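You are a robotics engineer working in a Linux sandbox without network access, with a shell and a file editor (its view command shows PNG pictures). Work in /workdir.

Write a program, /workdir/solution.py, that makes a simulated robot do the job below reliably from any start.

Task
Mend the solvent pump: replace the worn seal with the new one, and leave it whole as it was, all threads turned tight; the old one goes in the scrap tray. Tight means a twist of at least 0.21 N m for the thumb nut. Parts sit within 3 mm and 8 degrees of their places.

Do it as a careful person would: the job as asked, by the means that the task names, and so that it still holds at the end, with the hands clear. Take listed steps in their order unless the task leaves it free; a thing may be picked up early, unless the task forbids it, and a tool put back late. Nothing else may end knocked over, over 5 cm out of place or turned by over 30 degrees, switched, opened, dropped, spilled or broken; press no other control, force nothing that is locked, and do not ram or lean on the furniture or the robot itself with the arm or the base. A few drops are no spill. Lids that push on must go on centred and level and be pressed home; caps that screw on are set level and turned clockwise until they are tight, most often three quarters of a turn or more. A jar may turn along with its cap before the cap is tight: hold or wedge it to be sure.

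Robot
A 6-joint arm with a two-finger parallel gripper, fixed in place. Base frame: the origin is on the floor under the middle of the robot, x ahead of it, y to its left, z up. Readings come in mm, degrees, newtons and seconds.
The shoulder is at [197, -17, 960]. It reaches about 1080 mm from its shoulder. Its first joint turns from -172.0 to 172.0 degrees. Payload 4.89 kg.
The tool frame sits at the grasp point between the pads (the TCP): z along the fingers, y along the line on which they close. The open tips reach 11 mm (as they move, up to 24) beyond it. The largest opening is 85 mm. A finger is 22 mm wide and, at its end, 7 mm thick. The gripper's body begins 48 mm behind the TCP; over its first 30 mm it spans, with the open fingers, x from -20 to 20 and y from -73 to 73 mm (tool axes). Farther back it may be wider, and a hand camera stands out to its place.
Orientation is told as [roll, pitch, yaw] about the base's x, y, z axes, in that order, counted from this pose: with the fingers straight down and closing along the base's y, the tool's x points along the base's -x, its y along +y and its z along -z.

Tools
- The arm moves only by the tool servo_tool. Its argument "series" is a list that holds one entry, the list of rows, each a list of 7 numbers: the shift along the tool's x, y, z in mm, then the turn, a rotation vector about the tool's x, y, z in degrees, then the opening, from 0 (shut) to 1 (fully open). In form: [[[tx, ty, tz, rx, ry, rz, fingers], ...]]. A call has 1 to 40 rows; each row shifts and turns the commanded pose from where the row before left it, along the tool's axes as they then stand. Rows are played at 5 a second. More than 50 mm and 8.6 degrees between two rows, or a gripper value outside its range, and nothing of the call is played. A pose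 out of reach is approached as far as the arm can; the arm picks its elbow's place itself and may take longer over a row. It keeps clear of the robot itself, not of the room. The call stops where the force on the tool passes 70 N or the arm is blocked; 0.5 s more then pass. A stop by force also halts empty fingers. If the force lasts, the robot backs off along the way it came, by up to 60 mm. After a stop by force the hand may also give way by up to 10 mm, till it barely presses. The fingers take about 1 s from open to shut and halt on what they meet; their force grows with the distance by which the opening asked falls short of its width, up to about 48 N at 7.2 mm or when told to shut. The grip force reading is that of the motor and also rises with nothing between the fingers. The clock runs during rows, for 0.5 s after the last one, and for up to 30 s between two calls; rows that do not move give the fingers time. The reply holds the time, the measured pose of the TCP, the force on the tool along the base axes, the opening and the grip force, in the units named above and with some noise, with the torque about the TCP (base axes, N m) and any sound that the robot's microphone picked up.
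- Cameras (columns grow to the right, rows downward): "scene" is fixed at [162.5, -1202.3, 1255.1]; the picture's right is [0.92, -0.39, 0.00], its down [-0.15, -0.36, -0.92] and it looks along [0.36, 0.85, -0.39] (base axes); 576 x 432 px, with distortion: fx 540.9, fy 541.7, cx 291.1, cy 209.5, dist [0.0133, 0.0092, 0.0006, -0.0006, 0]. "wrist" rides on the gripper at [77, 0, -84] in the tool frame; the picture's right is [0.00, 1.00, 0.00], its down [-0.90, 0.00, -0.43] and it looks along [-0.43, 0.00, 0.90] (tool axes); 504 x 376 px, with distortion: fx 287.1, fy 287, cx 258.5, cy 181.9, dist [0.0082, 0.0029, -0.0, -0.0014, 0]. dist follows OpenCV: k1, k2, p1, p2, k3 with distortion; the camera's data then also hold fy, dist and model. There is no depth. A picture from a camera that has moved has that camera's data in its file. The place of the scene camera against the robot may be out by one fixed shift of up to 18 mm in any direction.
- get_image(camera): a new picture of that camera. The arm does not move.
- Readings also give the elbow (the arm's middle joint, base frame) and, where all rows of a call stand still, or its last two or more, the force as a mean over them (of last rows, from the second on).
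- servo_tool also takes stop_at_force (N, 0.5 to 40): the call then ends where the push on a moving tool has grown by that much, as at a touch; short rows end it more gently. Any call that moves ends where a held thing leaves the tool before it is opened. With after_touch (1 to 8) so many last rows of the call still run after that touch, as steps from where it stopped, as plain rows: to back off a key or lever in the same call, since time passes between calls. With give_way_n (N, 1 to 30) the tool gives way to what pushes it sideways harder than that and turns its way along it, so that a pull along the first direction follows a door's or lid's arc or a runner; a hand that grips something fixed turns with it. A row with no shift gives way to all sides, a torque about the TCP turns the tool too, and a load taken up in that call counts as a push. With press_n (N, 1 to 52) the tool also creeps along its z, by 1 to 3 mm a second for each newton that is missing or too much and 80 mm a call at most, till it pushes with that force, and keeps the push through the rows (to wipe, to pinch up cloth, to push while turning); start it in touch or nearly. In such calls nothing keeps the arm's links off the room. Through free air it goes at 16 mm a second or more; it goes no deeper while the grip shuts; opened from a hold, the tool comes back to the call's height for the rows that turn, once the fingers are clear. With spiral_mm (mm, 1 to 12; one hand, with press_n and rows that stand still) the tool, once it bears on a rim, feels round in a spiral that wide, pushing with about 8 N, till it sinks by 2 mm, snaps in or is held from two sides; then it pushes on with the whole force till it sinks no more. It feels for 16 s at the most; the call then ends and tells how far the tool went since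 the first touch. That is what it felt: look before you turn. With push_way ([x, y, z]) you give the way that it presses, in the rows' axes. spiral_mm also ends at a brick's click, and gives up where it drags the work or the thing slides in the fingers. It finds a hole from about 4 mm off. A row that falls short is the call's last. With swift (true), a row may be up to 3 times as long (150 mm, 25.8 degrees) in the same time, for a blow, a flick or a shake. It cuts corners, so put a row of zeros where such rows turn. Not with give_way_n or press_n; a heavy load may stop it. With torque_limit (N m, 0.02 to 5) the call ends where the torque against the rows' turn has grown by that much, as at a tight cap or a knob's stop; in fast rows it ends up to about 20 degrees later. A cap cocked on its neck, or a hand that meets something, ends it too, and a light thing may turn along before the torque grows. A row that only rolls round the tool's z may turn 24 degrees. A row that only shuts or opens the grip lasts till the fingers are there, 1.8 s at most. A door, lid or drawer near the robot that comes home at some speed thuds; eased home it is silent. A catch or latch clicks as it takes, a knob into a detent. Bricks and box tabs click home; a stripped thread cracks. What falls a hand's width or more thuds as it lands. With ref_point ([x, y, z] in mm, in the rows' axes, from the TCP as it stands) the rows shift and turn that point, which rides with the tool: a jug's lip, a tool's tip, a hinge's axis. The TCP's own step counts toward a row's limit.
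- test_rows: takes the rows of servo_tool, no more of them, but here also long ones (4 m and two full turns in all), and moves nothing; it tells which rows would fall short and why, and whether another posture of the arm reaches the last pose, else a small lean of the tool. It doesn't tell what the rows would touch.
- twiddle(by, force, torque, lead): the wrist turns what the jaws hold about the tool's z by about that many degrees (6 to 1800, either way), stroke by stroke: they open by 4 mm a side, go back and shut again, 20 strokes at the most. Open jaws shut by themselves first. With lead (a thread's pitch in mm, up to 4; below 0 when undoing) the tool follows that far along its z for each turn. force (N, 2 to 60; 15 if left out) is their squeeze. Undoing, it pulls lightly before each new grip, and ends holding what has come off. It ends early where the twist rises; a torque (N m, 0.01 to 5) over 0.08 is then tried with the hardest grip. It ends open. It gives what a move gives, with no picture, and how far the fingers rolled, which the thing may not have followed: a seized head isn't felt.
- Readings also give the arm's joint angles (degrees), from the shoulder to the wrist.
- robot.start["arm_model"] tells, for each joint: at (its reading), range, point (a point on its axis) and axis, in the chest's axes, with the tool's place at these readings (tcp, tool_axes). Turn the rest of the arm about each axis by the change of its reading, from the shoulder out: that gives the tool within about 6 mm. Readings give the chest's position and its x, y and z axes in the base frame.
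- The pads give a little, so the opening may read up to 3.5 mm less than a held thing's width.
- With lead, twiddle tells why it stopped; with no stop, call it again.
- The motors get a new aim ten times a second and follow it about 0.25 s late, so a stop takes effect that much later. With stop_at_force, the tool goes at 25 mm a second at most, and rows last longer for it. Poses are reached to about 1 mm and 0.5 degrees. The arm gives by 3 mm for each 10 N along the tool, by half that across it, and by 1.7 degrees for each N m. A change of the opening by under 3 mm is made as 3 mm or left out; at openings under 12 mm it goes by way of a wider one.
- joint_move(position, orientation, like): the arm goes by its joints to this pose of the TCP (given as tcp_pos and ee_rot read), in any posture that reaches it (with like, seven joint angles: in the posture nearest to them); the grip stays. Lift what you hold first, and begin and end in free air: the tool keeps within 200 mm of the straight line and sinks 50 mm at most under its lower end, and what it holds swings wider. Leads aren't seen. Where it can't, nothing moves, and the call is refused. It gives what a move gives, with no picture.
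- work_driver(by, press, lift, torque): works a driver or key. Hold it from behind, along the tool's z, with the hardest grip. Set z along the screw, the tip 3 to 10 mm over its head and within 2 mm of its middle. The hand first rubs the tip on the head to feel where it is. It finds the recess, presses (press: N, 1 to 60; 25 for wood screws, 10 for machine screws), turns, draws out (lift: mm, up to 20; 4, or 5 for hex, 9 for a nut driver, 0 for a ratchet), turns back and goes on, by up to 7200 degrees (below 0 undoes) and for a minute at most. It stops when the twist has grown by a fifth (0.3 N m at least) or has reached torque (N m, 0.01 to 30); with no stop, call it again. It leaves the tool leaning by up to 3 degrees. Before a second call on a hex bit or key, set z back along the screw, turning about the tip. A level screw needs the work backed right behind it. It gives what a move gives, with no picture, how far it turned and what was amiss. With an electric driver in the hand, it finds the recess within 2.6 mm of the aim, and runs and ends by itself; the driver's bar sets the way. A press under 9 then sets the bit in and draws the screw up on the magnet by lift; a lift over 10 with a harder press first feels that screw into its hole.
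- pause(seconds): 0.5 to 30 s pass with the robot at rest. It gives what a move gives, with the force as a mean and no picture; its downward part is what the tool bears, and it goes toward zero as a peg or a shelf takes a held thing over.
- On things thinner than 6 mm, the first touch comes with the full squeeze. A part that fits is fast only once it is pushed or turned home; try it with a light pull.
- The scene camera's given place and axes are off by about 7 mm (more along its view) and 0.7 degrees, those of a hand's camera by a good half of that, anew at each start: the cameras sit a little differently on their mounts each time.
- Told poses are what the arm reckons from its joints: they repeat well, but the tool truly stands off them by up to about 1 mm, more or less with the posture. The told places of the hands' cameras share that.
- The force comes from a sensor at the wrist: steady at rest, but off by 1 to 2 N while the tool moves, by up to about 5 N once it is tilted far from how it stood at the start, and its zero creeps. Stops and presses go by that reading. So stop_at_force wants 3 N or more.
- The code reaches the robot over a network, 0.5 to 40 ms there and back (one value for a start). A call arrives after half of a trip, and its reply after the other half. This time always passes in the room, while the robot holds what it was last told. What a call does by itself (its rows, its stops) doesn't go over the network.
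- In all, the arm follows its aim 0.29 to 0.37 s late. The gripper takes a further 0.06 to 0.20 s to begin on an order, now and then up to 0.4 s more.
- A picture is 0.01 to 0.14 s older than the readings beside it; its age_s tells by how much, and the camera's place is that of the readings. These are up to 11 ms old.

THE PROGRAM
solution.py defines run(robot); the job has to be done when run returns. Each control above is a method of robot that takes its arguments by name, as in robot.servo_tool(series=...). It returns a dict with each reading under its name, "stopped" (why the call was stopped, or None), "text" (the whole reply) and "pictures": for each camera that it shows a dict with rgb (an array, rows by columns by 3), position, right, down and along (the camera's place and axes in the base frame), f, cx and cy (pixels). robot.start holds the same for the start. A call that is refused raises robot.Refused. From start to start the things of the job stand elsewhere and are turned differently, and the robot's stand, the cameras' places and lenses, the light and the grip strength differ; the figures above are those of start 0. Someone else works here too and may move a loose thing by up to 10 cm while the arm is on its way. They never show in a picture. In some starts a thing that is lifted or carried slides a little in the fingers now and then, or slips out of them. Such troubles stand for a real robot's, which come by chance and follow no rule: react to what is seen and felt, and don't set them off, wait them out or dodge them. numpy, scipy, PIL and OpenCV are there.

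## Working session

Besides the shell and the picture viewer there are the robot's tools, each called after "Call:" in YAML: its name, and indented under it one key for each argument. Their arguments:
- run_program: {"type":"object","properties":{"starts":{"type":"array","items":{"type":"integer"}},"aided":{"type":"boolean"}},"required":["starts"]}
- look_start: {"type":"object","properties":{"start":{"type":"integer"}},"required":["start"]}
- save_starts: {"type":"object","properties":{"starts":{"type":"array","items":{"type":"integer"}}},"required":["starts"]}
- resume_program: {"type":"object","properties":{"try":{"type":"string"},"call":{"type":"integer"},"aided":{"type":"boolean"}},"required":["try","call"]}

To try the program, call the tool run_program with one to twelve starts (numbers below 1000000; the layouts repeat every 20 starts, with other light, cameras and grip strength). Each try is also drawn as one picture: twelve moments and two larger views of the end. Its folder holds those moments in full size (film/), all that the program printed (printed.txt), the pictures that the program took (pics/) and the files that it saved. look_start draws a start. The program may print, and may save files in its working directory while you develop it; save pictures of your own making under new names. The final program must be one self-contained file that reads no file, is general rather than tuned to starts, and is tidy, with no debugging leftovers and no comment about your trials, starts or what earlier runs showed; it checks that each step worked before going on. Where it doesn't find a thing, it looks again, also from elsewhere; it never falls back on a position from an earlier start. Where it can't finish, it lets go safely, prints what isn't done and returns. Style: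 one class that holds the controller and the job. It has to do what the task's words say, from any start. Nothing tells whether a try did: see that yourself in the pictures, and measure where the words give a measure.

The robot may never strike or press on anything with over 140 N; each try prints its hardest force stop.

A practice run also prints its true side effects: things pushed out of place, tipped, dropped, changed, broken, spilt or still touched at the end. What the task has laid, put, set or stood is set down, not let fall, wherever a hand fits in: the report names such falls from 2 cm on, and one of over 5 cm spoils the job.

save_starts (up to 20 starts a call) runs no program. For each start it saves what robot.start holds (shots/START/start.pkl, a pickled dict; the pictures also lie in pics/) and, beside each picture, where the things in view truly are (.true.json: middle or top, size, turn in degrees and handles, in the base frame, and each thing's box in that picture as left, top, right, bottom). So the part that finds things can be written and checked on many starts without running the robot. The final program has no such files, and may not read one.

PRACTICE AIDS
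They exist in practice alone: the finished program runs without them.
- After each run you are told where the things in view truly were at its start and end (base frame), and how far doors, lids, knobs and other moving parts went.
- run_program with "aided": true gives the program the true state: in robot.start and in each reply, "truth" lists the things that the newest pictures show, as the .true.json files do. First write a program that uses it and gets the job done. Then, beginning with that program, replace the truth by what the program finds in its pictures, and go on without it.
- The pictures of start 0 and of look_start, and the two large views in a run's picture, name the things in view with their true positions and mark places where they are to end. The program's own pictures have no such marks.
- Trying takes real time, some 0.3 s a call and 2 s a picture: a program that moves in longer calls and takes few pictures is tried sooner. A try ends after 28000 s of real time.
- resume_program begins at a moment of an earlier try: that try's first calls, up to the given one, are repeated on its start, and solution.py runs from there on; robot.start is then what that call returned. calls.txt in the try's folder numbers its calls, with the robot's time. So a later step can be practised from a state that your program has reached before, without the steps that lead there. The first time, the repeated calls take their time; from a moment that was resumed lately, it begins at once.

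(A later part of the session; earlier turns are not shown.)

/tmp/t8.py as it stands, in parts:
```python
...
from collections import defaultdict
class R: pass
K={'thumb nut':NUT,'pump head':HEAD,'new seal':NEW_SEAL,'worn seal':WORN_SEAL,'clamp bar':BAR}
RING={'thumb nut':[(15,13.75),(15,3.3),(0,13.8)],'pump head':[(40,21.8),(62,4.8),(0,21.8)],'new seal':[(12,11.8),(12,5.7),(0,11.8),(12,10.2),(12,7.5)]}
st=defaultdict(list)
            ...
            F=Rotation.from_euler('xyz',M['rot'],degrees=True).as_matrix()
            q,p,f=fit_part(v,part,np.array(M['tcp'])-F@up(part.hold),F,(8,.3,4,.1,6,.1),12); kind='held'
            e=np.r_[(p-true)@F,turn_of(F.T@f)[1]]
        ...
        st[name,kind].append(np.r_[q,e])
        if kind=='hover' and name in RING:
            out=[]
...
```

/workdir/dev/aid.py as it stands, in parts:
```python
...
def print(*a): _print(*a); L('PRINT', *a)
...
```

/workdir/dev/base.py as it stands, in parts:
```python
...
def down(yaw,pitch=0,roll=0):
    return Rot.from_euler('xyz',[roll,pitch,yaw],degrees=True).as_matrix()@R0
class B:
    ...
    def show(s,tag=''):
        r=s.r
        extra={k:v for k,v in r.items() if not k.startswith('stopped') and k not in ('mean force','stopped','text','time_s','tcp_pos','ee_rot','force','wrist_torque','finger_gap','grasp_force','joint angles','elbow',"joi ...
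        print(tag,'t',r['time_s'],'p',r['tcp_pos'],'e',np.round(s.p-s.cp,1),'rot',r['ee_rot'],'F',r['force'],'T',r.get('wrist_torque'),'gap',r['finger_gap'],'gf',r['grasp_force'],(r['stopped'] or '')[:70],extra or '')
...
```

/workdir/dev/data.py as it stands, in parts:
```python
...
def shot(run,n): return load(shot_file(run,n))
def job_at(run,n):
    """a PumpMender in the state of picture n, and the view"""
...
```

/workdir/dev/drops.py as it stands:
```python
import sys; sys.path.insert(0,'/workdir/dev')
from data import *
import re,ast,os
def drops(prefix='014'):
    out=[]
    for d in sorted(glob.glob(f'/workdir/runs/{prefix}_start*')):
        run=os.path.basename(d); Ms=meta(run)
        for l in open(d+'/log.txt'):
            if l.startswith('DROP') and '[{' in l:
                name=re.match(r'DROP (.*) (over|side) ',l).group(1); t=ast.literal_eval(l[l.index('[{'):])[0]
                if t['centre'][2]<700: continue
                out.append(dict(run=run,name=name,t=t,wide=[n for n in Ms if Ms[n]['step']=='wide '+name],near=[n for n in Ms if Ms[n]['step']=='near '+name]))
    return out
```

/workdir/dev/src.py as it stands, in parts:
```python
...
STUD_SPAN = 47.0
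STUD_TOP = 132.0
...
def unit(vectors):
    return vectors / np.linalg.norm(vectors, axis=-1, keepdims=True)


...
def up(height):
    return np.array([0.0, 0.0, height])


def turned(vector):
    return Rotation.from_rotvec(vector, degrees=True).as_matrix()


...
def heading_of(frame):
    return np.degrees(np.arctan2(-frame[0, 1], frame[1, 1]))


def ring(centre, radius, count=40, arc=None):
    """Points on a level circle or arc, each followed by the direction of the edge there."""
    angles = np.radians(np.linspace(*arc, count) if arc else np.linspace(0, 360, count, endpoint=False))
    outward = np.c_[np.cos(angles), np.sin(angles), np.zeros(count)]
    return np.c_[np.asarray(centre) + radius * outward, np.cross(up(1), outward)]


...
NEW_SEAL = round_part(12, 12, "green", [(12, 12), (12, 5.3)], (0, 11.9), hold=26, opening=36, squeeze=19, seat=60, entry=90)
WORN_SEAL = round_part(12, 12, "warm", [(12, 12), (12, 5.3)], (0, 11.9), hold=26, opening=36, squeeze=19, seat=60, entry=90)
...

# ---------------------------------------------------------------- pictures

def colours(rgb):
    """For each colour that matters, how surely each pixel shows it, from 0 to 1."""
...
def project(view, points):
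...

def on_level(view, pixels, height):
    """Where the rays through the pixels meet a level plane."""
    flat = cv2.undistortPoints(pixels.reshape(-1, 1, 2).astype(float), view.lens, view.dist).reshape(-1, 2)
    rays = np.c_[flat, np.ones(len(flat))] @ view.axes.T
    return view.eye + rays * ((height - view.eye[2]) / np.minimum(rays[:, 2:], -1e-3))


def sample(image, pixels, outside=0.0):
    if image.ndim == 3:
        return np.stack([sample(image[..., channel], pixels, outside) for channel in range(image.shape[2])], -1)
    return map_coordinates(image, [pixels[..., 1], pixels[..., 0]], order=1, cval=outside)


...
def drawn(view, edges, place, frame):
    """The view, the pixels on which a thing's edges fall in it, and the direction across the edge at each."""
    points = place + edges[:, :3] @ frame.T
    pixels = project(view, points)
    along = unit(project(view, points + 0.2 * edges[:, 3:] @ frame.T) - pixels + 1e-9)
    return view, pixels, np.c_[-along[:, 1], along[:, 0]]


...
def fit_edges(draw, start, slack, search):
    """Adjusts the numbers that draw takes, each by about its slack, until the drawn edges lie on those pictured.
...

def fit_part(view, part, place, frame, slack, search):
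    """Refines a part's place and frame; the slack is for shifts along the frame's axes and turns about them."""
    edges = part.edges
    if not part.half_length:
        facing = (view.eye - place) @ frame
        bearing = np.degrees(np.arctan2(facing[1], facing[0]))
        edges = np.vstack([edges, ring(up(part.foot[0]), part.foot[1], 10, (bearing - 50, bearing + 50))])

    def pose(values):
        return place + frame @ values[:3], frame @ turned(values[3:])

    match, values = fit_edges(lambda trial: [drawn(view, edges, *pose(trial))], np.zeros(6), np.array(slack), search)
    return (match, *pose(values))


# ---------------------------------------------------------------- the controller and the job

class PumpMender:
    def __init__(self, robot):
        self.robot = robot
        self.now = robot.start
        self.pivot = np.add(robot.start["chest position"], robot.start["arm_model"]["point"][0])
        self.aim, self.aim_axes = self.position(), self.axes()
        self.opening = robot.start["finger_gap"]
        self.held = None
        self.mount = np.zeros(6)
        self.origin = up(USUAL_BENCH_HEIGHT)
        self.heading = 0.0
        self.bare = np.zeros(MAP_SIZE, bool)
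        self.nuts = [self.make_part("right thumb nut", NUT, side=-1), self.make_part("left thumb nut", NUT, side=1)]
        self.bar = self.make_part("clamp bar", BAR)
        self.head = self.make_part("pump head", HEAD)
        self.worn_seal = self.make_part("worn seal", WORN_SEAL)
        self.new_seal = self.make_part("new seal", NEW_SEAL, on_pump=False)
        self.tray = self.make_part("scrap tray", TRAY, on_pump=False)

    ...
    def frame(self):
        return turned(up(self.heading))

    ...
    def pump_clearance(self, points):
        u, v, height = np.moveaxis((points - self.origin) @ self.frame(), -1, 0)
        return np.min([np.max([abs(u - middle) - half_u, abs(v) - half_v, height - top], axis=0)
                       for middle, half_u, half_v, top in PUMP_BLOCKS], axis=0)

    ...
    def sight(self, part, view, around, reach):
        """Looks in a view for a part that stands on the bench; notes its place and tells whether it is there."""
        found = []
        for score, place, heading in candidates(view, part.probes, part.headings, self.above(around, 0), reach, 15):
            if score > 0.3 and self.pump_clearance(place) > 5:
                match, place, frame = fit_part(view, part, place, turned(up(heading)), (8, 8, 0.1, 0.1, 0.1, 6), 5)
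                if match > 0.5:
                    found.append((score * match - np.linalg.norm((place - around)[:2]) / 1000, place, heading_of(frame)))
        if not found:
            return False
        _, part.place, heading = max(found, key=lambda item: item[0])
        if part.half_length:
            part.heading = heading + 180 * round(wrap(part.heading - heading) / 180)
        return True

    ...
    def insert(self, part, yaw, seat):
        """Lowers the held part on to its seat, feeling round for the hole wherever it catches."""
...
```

View /tmp/a.png

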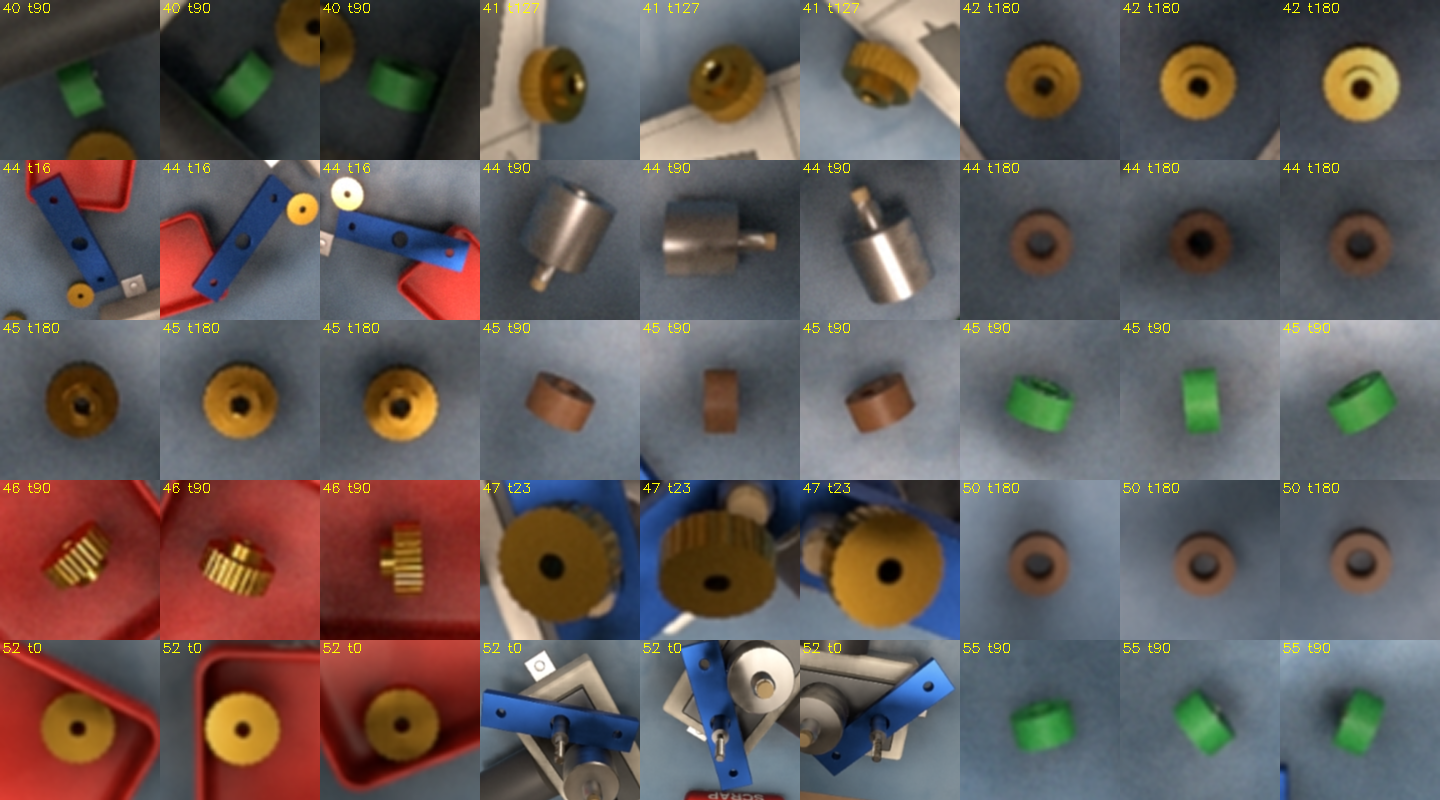

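```bash
cd /workdir && cp dev/src.py dev/src_v2.py && python - <<'EOF'
s=open('dev/src.py').read()
a=s.index("def ring(centre"); b=s.index("# ---------------------------------------------------------------- pictures")
s=s[:a]+'''def circle(radius, count, height=0.0):
    angles = np.linspace(0, 2 * np.pi, count, endpoint=False)
    return np.c_[radius * np.cos(angles), radius * np.sin(angles), np.full(count, height)]


def lattice(firsts, seconds, height):
    return np.array([(first, second, height) for first in firsts for second in seconds], float)


def hand_outline(opening):
    """The points of the hand that come nearest to its surroundings, from the TCP, with the fingers down."""
    half = opening / 2
    fingers = [(11, half + 7, -23), (8, half + 10, -15), (13, half + 22, 17), (13, half + 29, 23), (13, 70, 60)]
    return np.vstack([lattice((-x, 0, x), (-y, y), z) for x, y, z in fingers] +
                     [circle(45, 8, 80), lattice((-100, -77, -55), (-25, 0, 25), 68)])


# ---------------------------------------------------------------- what the things look like

def edge_points(points, along, face, other_face):
    """Points on edges, each with the edge's direction and the normals of the two faces that meet there."""
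    return np.stack(np.broadcast_arrays(points, along, face, other_face), 1).astype(float)


def rim(radius, height, facing=1, flat=False, at=(0, 0, 0)):
    """The edge round a face that looks up or down; a flat one, such as a hole's, shows only with that face."""
    outward = circle(1, int(12 + 2 * radius))
    return edge_points(at + up(height) + radius * outward, np.cross(up(1), outward),
                       up(facing), up(facing) if flat else outward)


def flanks(radius, low, high):
    """Lines along a cylinder, of which the two on its outline show."""
    outward = circle(1, 24)
    return np.vstack([edge_points(up(height) + radius * outward, up(1), outward @ turned(up(7.5)), outward @ turned(up(-7.5)))
                      for height in np.linspace(low, high, int(high - low) // 3 + 3)[1:-1]])


def box(halves, middle, corner=2.0):
    axes = np.eye(3)
    return np.vstack([edge_points(middle + (axes[b] * one + axes[c] * other) * halves +
                                  np.outer(np.linspace(-1, 1, int(halves[a]) // 4 + 6), axes[a] * (halves[a] - corner)),
                                  axes[a], axes[b] * one, axes[c] * other)
                      for a, b, c in ((0, 1, 2), (1, 2, 0), (2, 0, 1)) for one in (-1, 1) for other in (-1, 1)])


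def round_part(radius, height, colour, body, details, **handling):
    """Probes are points that should show a colour; the body is the edges of its main solid."""
    return dict(radius=radius, half_length=0.0, height=height, colour=colour, headings=[0.0],
                probes=[(colour, circle(radius - 1.5, 12, height)), ("bench", circle(radius + 6, 16, height))],
                body=np.vstack(body), edges=np.vstack(body + details), **handling)


def seal_part(colour):
    return round_part(12, 12, colour, [rim(12, 12), rim(11.9, 0, -1), flanks(12, 0, 12)],
                      [rim(5.3, 12, flat=True), rim(5.3, 0, -1, flat=True)],
                      hold=26, opening=36, squeeze=19, seat=60, entry=90)


# hold: the TCP over the part's underside; opening, squeeze: of the jaws; seat, entry: heights on the pump
NUT = round_part(14, 15, "warm", [rim(13.7, 15), rim(13.7, 5.3, -1), flanks(13.7, 5, 15)],
                 [rim(3, 15, flat=True), rim(3, 0, -1, flat=True), rim(6, 0, -1, flat=True)],
                 hold=26, opening=40, squeeze=22, seat=112, entry=STUD_TOP)
HEAD = round_part(22, 40, "not bench", [rim(21.2, 40), rim(22, 0.7, -1), flanks(22, 0, 40)],
                  [rim(4.8, 62), flanks(5.5, 46, 58)], hold=40, opening=60, squeeze=36, seat=60, entry=90)
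BAR_BODY = box(np.array([62, 14, 6]), up(6))
BAR = dict(radius=14, half_length=48.0, height=12, colour="navy", headings=range(0, 180, 4),
           probes=[("navy", lattice((-25, 25, -56, -36, -14, 14, 36, 56), (-9, 9), 12)),
                   ("bench", np.vstack([lattice((-50, -20, 20, 50), (-22, 22), 12), lattice((-69, 69), (-7, 7), 12)]))],
           body=BAR_BODY,
           edges=np.vstack([BAR_BODY] + [rim(radius, 6 + 6 * facing, facing, True, (along, 0, 0)) for facing in (-1, 1)
                                         for radius, along in ((7.5, 0), (3.6, -STUD_SPAN), (3.6, STUD_SPAN))]),
           hold=26, opening=44, squeeze=20, seat=100, entry=STUD_TOP)
TRAY_BOX = box(np.array([60, 45, 12.5]), up(12.5), 10)
TRAY = dict(radius=45, half_length=15.0, height=25, headings=range(0, 180, 6),
            probes=[("red", lattice((0, -52, -26, 26, 52), (0, -37, 37), 20)),
                    ("bench", np.vstack([lattice((-40, 0, 40), (-57, 57), 20), lattice((-72, 72), (-25, 0, 25), 20)]))],
            edges=TRAY_BOX[TRAY_BOX[:, 0, 2] == 25])
PUMP_PROBES = [("brass", lattice((0, -7, 7), (STUD_SPAN, STUD_SPAN - 7, STUD_SPAN + 7), 121)),
               ("brass", lattice((0, -7, 7), (-STUD_SPAN, -STUD_SPAN - 7, -STUD_SPAN + 7), 121)),
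               ("navy", lattice((-10, 10), (-26, -16, 16, 26), 108)),
               ("pale", lattice((-38, 38), (-65, 65), 38)),
               ("bench", np.vstack([lattice((-85,), (-100, -50, 0, 50, 100), 0), lattice((-40, 40), (-130, 130), 0)]))]
PUMP_EDGES = np.vstack([rim(13.75, 127, at=(0, side * STUD_SPAN, 0)) for side in (-1, 1)] + [rim(4.8, 122)] +
                       [edge_points(lattice((-14, 14), (-30, -24, -18, -12, 12, 18, 24, 30), 112), (0, 1, 0), up(1), up(1))])


'''+s[b:]
def rep(a,b):
    global s
    assert s.count(a)==1,a
    s=s.replace(a,b)
rep('''    points = place + edges[:, :3] @ frame.T
    pixels = project(view, points)
    along = unit(project(view, points + 0.2 * edges[:, 3:] @ frame.T) - pixels + 1e-9)''','''    points = place + edges[:, 0] @ frame.T
    pixels = project(view, points)
    along = unit(project(view, points + 0.2 * edges[:, 1] @ frame.T) - pixels + 1e-9)''')
a=s.index("def fit_part("); b=s.index("# ---------------------------------------------------------------- the controller")
s=s[:a]+'''def showing(edges, eye):
    """Those of a thing's edges that show to an eye at this point of the thing's own frame."""
    along, one, other = np.einsum("nk,njk->jn", unit(eye - edges[:, 0]), edges[:, 1:])
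    rounded = abs((edges[:, 2] * edges[:, 3]).sum(1) - 0.9) < 0.09
    return edges[np.where(rounded, one * other < 0, np.maximum(one, other) > 0.22) & (abs(along) < 0.75)]


def fit_part(views, part, place, frame, slack, search):
    """Refines a part's place and frame; the slack is for shifts along the frame's axes and turns about them."""
    edges = [showing(part.edges, (view.eye - place) @ frame) for view in views]

    def pose(values):
        return place + frame @ values[:3], frame @ turned(values[3:])

    def draw(values):
        return [drawn(view, shown, *pose(values)) for view, shown in zip(views, edges)]

    match, values = fit_edges(draw, np.zeros(6), np.array(slack), search)
    return SimpleNamespace(match=match, evidence=(match - 0.4) * sum(map(len, edges)), place=pose(values)[0], frame=pose(values)[1])


def likeness(views, part, middles, frames):
    """How well the part's outline, in each of many poses, divides its colour from the surroundings."""
    body = part.body[::2]
    points, outward = body[:, 0] - up(part.height / 2), body[:, 2] + body[:, 3]
    inner, outer = (middles[:, None] + shell @ frames.transpose(0, 2, 1) for shell in
                    (np.vstack([points - 1.2 * outward, 0.7 * points[::4]]), points + 2.5 * outward))
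    score = 1.0
    for view in views:
        eyes = np.einsum("nk,nkj->nj", view.eye - middles, frames)
        outline = (eyes @ body[:, 2].T) * (eyes @ body[:, 3].T) < 0
        inside, outside = (sample(view.colours[part.colour], project(view, shell)) for shell in (inner, outer))
        contrast = np.average(inside[:, :len(body)] * (1 - outside), 1, outline + 1e-6)
        score = score * (0.1 + contrast * inside[:, len(body):].mean(1))
    return score ** (1 / len(views))


def likely_middles(views, part, level, allowed, chance):
    """Up to four points, each where the views agree on a patch of the part's colour and of about its size."""
    points = []
    for view in views:
        pixels = np.argwhere(view.colours[part.colour] > 0.5)[:, ::-1]
        if len(pixels):
            heights = level + 5 + STUD_TOP * chance.random((20000, 1)) ** 2
            points.append(on_level(view, chance.choice(pixels, len(heights)), heights))
    points = np.vstack(points + [np.empty((0, 3))])
    points = points[allowed(points)]
    inner, outer = circle(0.6 * part.radius, 6), circle(1.5 * part.radius + 4, 10)
    score = 1.0
    for view in views:
        inside, outside = (sample(view.colours[part.colour], project(view, points[:, None] + ring)).mean(1) for ring in (inner, outer))
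        score = score * (0.1 + inside * (1 - outside))
    found = []
    while len(points) and len(found) < 4 and score.max() > 0.25 ** len(views):
        found.append(points[score.argmax()])
        far = np.linalg.norm(points - found[-1], axis=1) > 2 * part.radius + part.half_length
        points, score = points[far], score[far]
    return found


def likely_pose(views, part, middle, chance):
    """The place and frame near a point in which the part is most like what the views show, and how like it is."""
    middles, frames = middle[None], np.eye(3)[None]
    for count, shift, turn in [(2000, 5, 120)] + [(300, 6 * 0.85 ** step, 25 * 0.85 ** step) for step in range(16)]:
        parents = chance.integers(len(middles), size=count)
        shifts = chance.normal(size=(count, 3)) * shift * (1 + part.half_length / 12, 1, 1)
        tried = frames[parents] @ turned(chance.normal(size=(count, 3)) * turn * (1, 1 / (1 + part.half_length / 30), 1))
        middles = np.vstack([middles, middles[parents] + np.einsum("njk,nk->nj", tried, shifts)])
        frames = np.vstack([frames, tried])
        score = likeness(views, part, middles, frames)
        best = np.argsort(-score)[:25]
        middles, frames = middles[best], frames[best]
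    return score.max(), middles[0] - frames[0] @ up(part.height / 2), frames[0]


'''+s[b:]
rep('''def on_level(view, pixels, height):''','''def on_level(view, pixels, height):''')
rep('''match, place, frame = fit_part(view, part, place, turned(up(heading)), (8, 8, 0.1, 0.1, 0.1, 6), 5)
                if match > 0.5:
                    found.append((score * match - np.linalg.norm((place - around)[:2]) / 1000, place, heading_of(frame)))''','''fit = fit_part([view], part, place, turned(up(heading)), (8, 8, 0.1, 0.1, 0.1, 6), 5)
                if fit.match > 0.5:
                    found.append((score * fit.match - np.linalg.norm((place - around)[:2]) / 1000, fit.place, heading_of(fit.frame)))''')
rep('"new seal", NEW_SEAL','"new seal", seal_part("green")'); rep('"worn seal", WORN_SEAL','"worn seal", seal_part("warm")')
open('dev/src.py','w').write(s)
t=open('/tmp/t8.py').read()
t=t.replace("'new seal':NEW_SEAL,'worn seal':WORN_SEAL","'new seal':seal_part('green'),'worn seal':seal_part('warm')")
t=t.replace("class R: pass","class R: pass\ndef fp(v,*a):\n    f=fit_part([v],*a); return f.match,f.place,f.frame").replace("=fit_part(v,","=fp(v,").replace("if kind=='hover' and name in RING","if 0")
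open('/tmp/t8.py','w').write(t)
EOF
python /tmp/t8.py
cat > /tmp/t14.py <<'EOF'
import sys,time; sys.path.insert(0,'/workdir/dev')
from drops import *; from src import *
from multiprocessing import Pool
np.set_printoptions(suppress=True)
def one(D):
    out=[]
    for key in ('wide','near'):
        if len(D[key])<3: continue
        J=[job_at(D['run'],n) for n in D[key]]; m=J[0][0]; views=[j[1] for j in J]
        part=[p for p in (*m.nuts,m.bar,m.head,m.worn_seal,m.new_seal) if p.name==D['name']][0]
        true=np.array(D['t']['centre']); T={(t['name'],*t['centre']) for j in J for t in j[2]['truth']}
        others=np.array([t[1:] for t in T if np.linalg.norm(np.array(t[1:])-true)>6 and t[0]!='scrap tray']).reshape(-1,3)
        around=np.array(J[0][2]['tcp']); t0=time.time(); ch=np.random.default_rng(0)
        def allowed(P): return (np.linalg.norm((P-around)[:,:2],axis=1)<250)&(np.linalg.norm(P[:,None]-others,axis=2)>20).all(1)&((m.pump_clearance(P)>4)|(P[:,2]>m.origin[2]+64))
        fits=[]
        for mid in likely_middles(views,part,m.origin[2],allowed,ch):
            sc,p,f=likely_pose(views,part,mid,ch)
            if sc<.3: continue
            zc=(part.body[:,0,2].min()+part.body[:,0,2].max())
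            for p,f in ((p,f),(p+f@up(zc),f@turned((180,0,0)))):
                ft=fit_part(views,part,p,f,(4,4,4,8,8,8),0); ft.sc=sc; fits.append(ft)
        fits.sort(key=lambda f:-f.evidence*f.sc)
        def d(f): 
            c=f.place+f.frame@up(31 if 'head' in part.name else part.height/2)
            return f"sc{f.sc:.2f} m{f.match:.2f} ev{f.evidence:.0f} e{np.linalg.norm(c-true):.1f} t{np.degrees(np.arccos(f.frame[2,2])):.0f}"
        out.append(f"{D['run'][-2:]} {D['name'][-9:]:9s} z{true[2]-740:.0f} t{D['t']['tilt']:<3d} {key} d{np.linalg.norm((true-around)[:2]):.0f} | "+' | '.join(d(f) for f in fits[:3])+f' {time.time()-t0:.1f}s')
    return '\n'.join(out)
with Pool(8) as P: print('\n'.join(P.map(one,drops())))
EOF
nproc; python /tmp/t14.py
```

```text
1 [ 515.  -349.2  740. ] [ 1.97 -6.64  4.11 -0.28 -0.41  0.04]
6 [ 515.4 -300.3  740. ] [-1.71  0.59  5.47 -0.22  0.05  0.01]
7 [ 615.9 -300.4  740. ] [ 2.02 -0.37 -2.15 -0.21 -0.05 -0.1 ]
8 [ 564.9 -350.4  740. ] [-1.66  2.56 -5.59 -0.32 -0.19 -0.04]
10 [ 564.9 -300.1  740. ] [ 2.34  4.38 -1.57 -0.12 -0.05 -0.07]
11 [ 415.6 -299.6  740. ] [-2.33 -0.12  1.31  0.01 -0.34 -0.12]
('clamp bar', 'held') 5 min0 0.67 mean [ 0.77  0.88  0.45 -1.02 -0.24] sd [0.07 0.5  0.31 0.46 0.28]
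('clamp bar', 'high') 5 min0 0.94 mean [ 0.98  0.43 -0.05 -0.    0.94] sd [0.02 0.13 0.43 0.   0.07]
('clamp bar', 'hover') 5 min0 0.67 mean [ 0.83  0.53  0.08 -0.01  0.96] sd [0.1  0.33 0.38 0.   0.05]
('new seal', 'held') 6 min0 0.57 mean [ 0.69  0.37  0.   -0.66 -0.13] sd [0.06 0.6  0.45 0.34 0.28]
('new seal', 'high') 11 min0 0.47 mean [ 0.58 -0.44  0.64 -0.    0.99] sd [0.06 0.73 1.02 0.   0.04]
('new seal', 'hover') 11 min0 0.95 mean [ 0.98 -0.04  0.43  0.    0.99] sd [0.01 0.55 0.72 0.   0.03]
('pump head', 'held') 6 min0 0.79 mean [ 0.84  0.19 -0.   -0.48  0.75] sd [0.03 0.58 0.32 0.31 0.17]
('pump head', 'high') 7 min0 0.7 mean [0.84 0.11 0.05 0.   0.97] sd [0.07 0.64 0.59 0.   0.05]
('pump head', 'hover') 7 min0 0.67 mean [ 0.77  0.44  0.   -0.    0.96] sd [0.06 0.6  0.4  0.   0.06]
('thumb nut', 'held') 6 min0 0.72 mean [ 0.83  0.41  0.08  0.4  -0.54] sd [0.07 0.54 0.32 0.36 0.24]
('thumb nut', 'high') 19 min0 1.0 mean [1.   0.21 0.01 0.   0.99] sd [0.   0.32 0.38 0.   0.01]
('thumb nut', 'hover') 19 min0 0.91 mean [0.95 0.26 0.02 0.   0.99] sd [0.02 0.43 0.22 0.   0.05]
2
40 thumb nut z7 t0   wide d58 | sc0.54 m0.50 ev20 e6.1 t52 | sc0.65 m0.46 ev6 e52.9 t103 | sc0.40 m0.46 ev7 e42.9 t80 12.4s
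40 thumb nut z7 t0   near d1 | sc1.10 m0.86 ev89 e1.1 t4 | sc1.10 m0.85 ev86 e1.1 t7 | sc1.10 m0.51 ev29 e7.2 t168 13.1s
40 thumb nut z7 t0   wide d33 | sc1.09 m0.80 ev86 e3.4 t21 | sc1.09 m0.70 ev66 e6.7 t31 | sc1.09 m0.48 ev24 e9.6 t148 13.9s
40 thumb nut z7 t0   near d1 | sc1.10 m0.90 ev99 e2.1 t8 | sc1.10 m0.89 ev97 e1.8 t7 | sc1.10 m0.53 ev34 e10.1 t163 13.3s
40 clamp bar z6 t0   wide d187 | sc0.57 m0.72 ev142 e0.5 t1 | sc0.57 m0.71 ev134 e0.5 t178 | sc0.48 m0.19 ev-25 e44.8 t108 9.3s
40 clamp bar z6 t0   near d2 | sc0.83 m0.46 ev29 e0.5 t149 | sc0.83 m0.46 ev28 e0.5 t31 | sc0.81 m0.38 ev-7 e0.4 t133 10.6s
40 pump head z31 t0   wide d8 | sc0.90 m0.95 ev109 e22.1 t177 | sc0.87 m0.81 ev85 e22.1 t174 | sc0.90 m0.61 ev51 e1.6 t9 22.4s
40 pump head z31 t0   near d1 | sc0.87 m0.89 ev103 e22.3 t176 | sc0.88 m0.75 ev73 e22.1 t172 | sc0.88 m0.57 ev42 e2.5 t16 22.7s
40 worn seal z6 t0   wide d81 | sc0.94 m0.98 ev106 e0.8 t4 | sc0.94 m0.98 ev104 e0.8 t176 | sc1.10 m0.42 ev5 e186.1 t74 13.4s
40 worn seal z6 t0   near d0 | sc1.00 m0.96 ev101 e0.5 t1 | sc1.01 m0.95 ev100 e0.5 t0 | sc1.00 m0.96 ev99 e0.6 t180 11.0s
40 new seal  z11 t90  wide d113 | sc1.03 m0.87 ev68 e2.7 t91 | sc1.03 m0.87 ev67 e2.2 t90 | sc1.03 m0.86 ev67 e2.3 t90 13.8s
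40 new seal  z11 t90  near d1 | sc1.05 m0.65 ev37 e5.0 t79 | sc1.05 m0.56 ev24 e3.3 t76 | sc1.05 m0.51 ev14 e5.2 t72 15.1s
41 thumb nut z7 t0   wide d59 | sc0.32 m0.45 ev8 e4.8 t68 | sc0.34 m0.32 ev-10 e103.3 t94 | sc0.51 m0.27 ev-11 e160.5 t129 12.1s
41 thumb nut z7 t0   near d0 | sc0.94 m0.69 ev64 e6.0 t26 | sc0.94 m0.54 ev29 e5.5 t32 | sc0.96 m0.51 ev21 e155.8 t45 14.1s
41 thumb nut z15 t127 wide d176 | sc0.49 m0.98 ev118 e104.8 t4 | sc0.49 m0.63 ev64 e104.6 t176 | sc0.36 m0.30 ev-9 e240.1 t109 12.5s
41 thumb nut z15 t127 near d1 | sc1.02 m0.76 ev97 e2.3 t128 | sc1.02 m0.75 ev94 e2.3 t128 | sc1.02 m0.78 ev79 e4.9 t53 12.4s
41 worn seal z6 t0   wide d89 | sc0.78 m0.78 ev67 e1.7 t166 | sc0.78 m0.75 ev64 e1.9 t16 | sc0.74 m0.71 ev62 e1.5 t19 13.9s
41 worn seal z6 t0   near d1 | sc0.80 m0.84 ev78 e1.2 t177 | sc0.80 m0.83 ev77 e1.2 t3 | sc1.06 m0.51 ev23 e29.4 t38 14.5s
42 thumb nut z7 t180 wide d112 | sc1.03 m0.66 ev55 e2.0 t59 | sc1.04 m0.61 ev40 e165.7 t19 | sc1.04 m0.59 ev38 e2.7 t65 13.3s
42 thumb nut z7 t180 near d1 | sc1.10 m0.86 ev84 e3.1 t4 | sc1.10 m0.84 ev82 e3.2 t5 | sc1.10 m0.65 ev66 e2.0 t172 16.7s
42 clamp bar z6 t0   wide d38 | sc0.66 m0.46 ev23 e1.9 t51 | sc0.66 m0.46 ev23 e2.0 t129 | sc0.63 m0.45 ev21 e1.9 t50 12.0s
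42 clamp bar z6 t0   near d1 | sc0.88 m0.98 ev239 e1.5 t1 | sc0.88 m0.97 ev236 e1.5 t179 | sc0.84 m0.95 ev233 e1.8 t4 10.8s
44 thumb nut z7 t0   wide d47 | sc0.53 m0.86 ev91 e2.3 t6 | sc0.53 m0.54 ev38 e7.5 t174 | sc0.62 m0.25 ev-18 e188.6 t72 12.2s
44 thumb nut z7 t0   near d0 | sc1.10 m0.86 ev99 e2.7 t14 | sc1.10 m0.84 ev85 e1.6 t7 | sc1.10 m0.51 ev31 e8.5 t158 12.1s
44 clamp bar z23 t16  wide d99 | sc0.50 m0.38 ev-9 e5.3 t119 | sc0.50 m0.35 ev-20 e5.2 t59 | sc0.50 m0.24 ev-36 e44.9 t77 9.0s
44 clamp bar z23 t16  near d0 | sc0.79 m0.39 ev-5 e2.9 t134 | sc0.79 m0.38 ev-6 e2.9 t46 | sc0.79 m0.38 ev-8 e2.9 t47 9.1s
44 pump head z22 t90  wide d38 | sc0.68 m0.24 ev-29 e7.9 t168 | sc0.69 m0.23 ev-30 e9.3 t171 | sc0.50 m0.17 ev-47 e251.9 t134 20.6s
44 pump head z22 t90  near d0 | sc0.34 m0.12 ev-56 e102.3 t160 | sc0.35 m0.11 ev-54 e143.9 t151 | sc0.35 m0.14 ev-62 e131.6 t27 21.2s
44 worn seal z6 t180 wide d144 | sc0.44 m0.36 ev-3 e1.7 t89 | sc0.44 m0.35 ev-4 e2.5 t91 | sc0.63 m0.25 ev-16 e326.2 t115 13.6s
44 worn seal z6 t180 near d0 | sc0.87 m0.92 ev99 e0.6 t5 | sc0.87 m0.91 ev97 e0.6 t175 | sc0.87 m0.90 ev97 e0.7 t6 12.2s
45 thumb nut z7 t180 wide d102 | sc0.54 m0.63 ev35 e5.9 t71 | sc0.54 m0.59 ev35 e3.1 t108 | sc0.53 m0.57 ev33 e3.1 t72 12.0s
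45 thumb nut z7 t180 near d0 | sc1.10 m0.80 ev87 e3.0 t15 | sc1.10 m0.81 ev80 e4.1 t6 | sc1.10 m0.69 ev77 e1.2 t173 12.8s
45 pump head z31 t0   wide d27 | sc0.79 m0.66 ev54 e20.4 t166 | sc0.79 m0.52 ev30 e1.4 t16 | sc0.36 m0.23 ev-42 e239.6 t127 20.0s
45 pump head z31 t0   near d0 | sc0.75 m0.55 ev31 e22.2 t165 | sc0.75 m0.40 ev0 e2.7 t21 | sc0.35 m0.12 ev-52 e128.1 t149 18.3s
45 worn seal z11 t90  wide d179 | sc0.65 m0.43 ev7 e253.3 t161 | sc0.65 m0.43 ev6 e253.2 t19 | sc0.49 m0.35 ev-11 e68.4 t162 13.0s
45 worn seal z11 t90  near d1 | sc0.98 m0.83 ev52 e0.5 t89 | sc0.98 m0.83 ev52 e0.5 t91 6.8s
45 new seal  z11 t90  wide d112 | sc1.10 m0.85 ev74 e1.0 t91 | sc1.10 m0.82 ev69 e1.0 t90 | sc1.10 m0.85 ev66 e0.9 t90 11.8s
45 new seal  z11 t90  near d1 | sc1.10 m0.88 ev54 e0.3 t91 | sc1.10 m0.89 ev54 e0.2 t91 | sc1.10 m0.88 ev54 e0.2 t89 8.9s
46 thumb nut z18 t90  wide d2 | sc0.73 m0.58 ev16 e238.3 t126 | sc0.88 m0.48 ev12 e4.8 t67 | sc0.73 m0.55 ev13 e234.8 t53 10.3s
46 thumb nut z18 t90  near d1 | sc0.87 m0.45 ev9 e3.9 t109 | sc0.87 m0.43 ev5 e3.8 t69 | sc0.87 m0.42 ev4 e3.7 t70 11.2s
46 thumb nut z7 t0   wide d17 | sc1.10 m0.91 ev103 e1.6 t11 | sc1.10 m0.90 ev103 e1.9 t13 | sc0.95 m0.87 ev106 e66.4 t94 13.5s
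46 thumb nut z7 t0   near d1 | sc1.10 m0.94 ev105 e1.2 t9 | sc1.10 m0.79 ev84 e2.5 t19 | sc1.10 m0.58 ev49 e6.8 t166 13.2s
46 clamp bar z6 t0   wide d72 | sc0.87 m0.98 ev250 e1.3 t1 | sc0.84 m0.97 ev256 e1.4 t1 | sc0.87 m0.97 ev248 e1.4 t179 11.5s
46 clamp bar z6 t0   near d1 | sc0.85 m0.84 ev197 e1.5 t169 | sc0.85 m0.84 ev195 e1.5 t11 | sc0.85 m0.64 ev101 e2.3 t12 12.4s
46 pump head z31 t0   wide d39 | sc0.57 m0.51 ev28 e3.3 t22 | sc0.57 m0.52 ev24 e20.6 t156 | sc0.46 m0.33 ev-17 e135.0 t99 21.4s
46 pump head z31 t0   near d1 | sc0.72 m0.57 ev35 e20.5 t165 | sc0.72 m0.52 ev29 e2.6 t19 | sc0.52 m0.29 ev-34 e137.7 t53 15.4s
47 thumb nut z122 t23  wide d15 | sc1.04 m0.92 ev112 e0.6 t23 | sc1.10 m0.92 ev105 e59.8 t0 | sc1.04 m0.55 ev44 e5.3 t158 14.7s
47 thumb nut z122 t23  near d1 | sc1.04 m0.89 ev98 e0.8 t22 | sc1.10 m0.75 ev71 e60.1 t2 | sc1.04 m0.52 ev31 e5.0 t158 14.5s
47 thumb nut z7 t0   wide d77 | sc1.10 m0.97 ev130 e3.8 t8 | sc1.10 m0.96 ev128 e3.9 t8 | sc1.10 m0.85 ev86 e3.2 t17 13.6s
47 thumb nut z7 t0   near d1 | sc0.79 m0.82 ev90 e4.5 t17 | sc0.78 m0.80 ev87 e4.8 t19 | sc0.79 m0.46 ev17 e10.3 t151 13.4s
50 clamp bar z6 t0   wide d34 | sc0.46 m0.39 ev-3 e4.8 t114 | sc0.46 m0.38 ev-7 e4.7 t66 | sc0.45 m0.36 ev-17 e5.3 t116 8.6s
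50 clamp bar z6 t0   near d1 | sc0.77 m0.97 ev225 e1.2 t2 | sc0.77 m0.97 ev225 e1.2 t178 | sc0.74 m0.46 ev28 e1.5 t29 9.2s
50 worn seal z6 t180 wide d180 | sc0.55 m0.45 ev5 e8.8 t93 | sc0.55 m0.45 ev5 e8.6 t87 | sc0.63 m0.22 ev-20 e292.2 t70 12.1s
50 worn seal z6 t180 near d1 | sc0.72 m0.56 ev27 e1.2 t117 | sc0.72 m0.54 ev25 e1.2 t64 | sc0.58 m0.29 ev-12 e128.9 t68 12.5s
52 thumb nut z11 t0   wide d120 | sc0.67 m0.92 ev108 e2.0 t3 | sc0.67 m0.91 ev105 e1.8 t4 | sc0.67 m0.90 ev105 e1.8 t5 14.5s
52 thumb nut z11 t0   near d2 | sc0.77 m0.80 ev88 e3.0 t13 | sc0.78 m0.79 ev84 e3.2 t14 | sc0.78 m0.47 ev21 e10.9 t155 9.5s
52 clamp bar z66 t0   wide d2 | sc0.70 m0.44 ev16 e4.0 t140 | sc0.70 m0.43 ev14 e4.0 t40 | sc0.69 m0.40 ev-1 e1.1 t41 8.3s
52 clamp bar z66 t0   near d0 | sc0.67 m0.41 ev6 e3.0 t39 | sc0.67 m0.41 ev5 e3.0 t141 | sc0.67 m0.38 ev-9 e2.1 t141 8.7s
55 worn seal z6 t0   wide d53 | sc0.62 m0.44 ev3 e4.5 t106 | sc0.62 m0.41 ev1 e5.5 t74 | sc0.69 m0.29 ev-10 e199.6 t113 12.4s
55 worn seal z6 t0   near d0 | sc0.72 m0.37 ev-3 e3.5 t97 | sc0.72 m0.36 ev-5 e4.0 t83 | sc0.37 m0.22 ev-20 e233.7 t38 8.5s
55 new seal  z11 t90  wide d150 | sc0.49 m0.68 ev42 e1.8 t90 | sc0.49 m0.66 ev41 e1.5 t90 | sc0.49 m0.67 ev41 e1.8 t91 11.3s
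55 new seal  z11 t90  near d1 | sc1.10 m0.90 ev54 e1.5 t90 | sc1.10 m0.89 ev53 e1.5 t90 | sc1.10 m1.00 ev52 e1.6 t89 5.5s
57 new seal  z6 t0   wide d117 | sc1.09 m0.57 ev37 e0.5 t56 | sc1.09 m0.55 ev32 e0.6 t125 | sc1.08 m0.55 ev32 e0.7 t134 8.3s
57 new seal  z6 t0   near d1 | sc1.05 m0.58 ev36 e1.6 t143 | sc1.05 m0.57 ev35 e1.4 t39 | sc1.06 m0.52 ev27 e0.9 t37 2.3s
```

```bash
cd /workdir && cat > /tmp/t13.py <<'EOF'
import sys; sys.path.insert(0,'/workdir/dev')
from drops import *; from src import *
tiles=[]
for D in drops():
    if (D['run'][-2:],D['name'][-4:]) not in (('44','head'),('45','head'),('55','seal'),('50','seal'),('41',' nut'),('46',' nut'),('52',' bar')): continue
    col={'head':'not bench','seal':'green' if 'new' in D['name'] else 'warm',' nut':'warm',' bar':'navy'}[D['name'][-4:]]
    for n in D['near'][:3]:
        m,v,M=job_at(D['run'],n); c=project(v,np.array(D['t']['centre'])).astype(int); R=80 if 'bar' in D['name'] else 50 if 'head' in D['name'] else 32
        for src in (shot(D['run'],n)['rgb'],np.repeat((v.colours[col]*255).astype(np.uint8)[...,None],3,2)):
            im=cv2.resize(cv2.getRectSubPix(src,(2*R,2*R),tuple(map(float,c))),(120,120),interpolation=cv2.INTER_CUBIC)
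            cv2.putText(im,f"{D['run'][-2:]} t{D['t']['tilt']}",(2,12),0,.4,(255,255,0)); tiles.append(im)
while len(tiles)%12: tiles.append(tiles[0]*0)
Image.fromarray(np.vstack([np.hstack(tiles[i:i+12]) for i in range(0,len(tiles),12)])).save('/tmp/a.png')
EOF
python /tmp/t13.py
```

```text
(no output)
```

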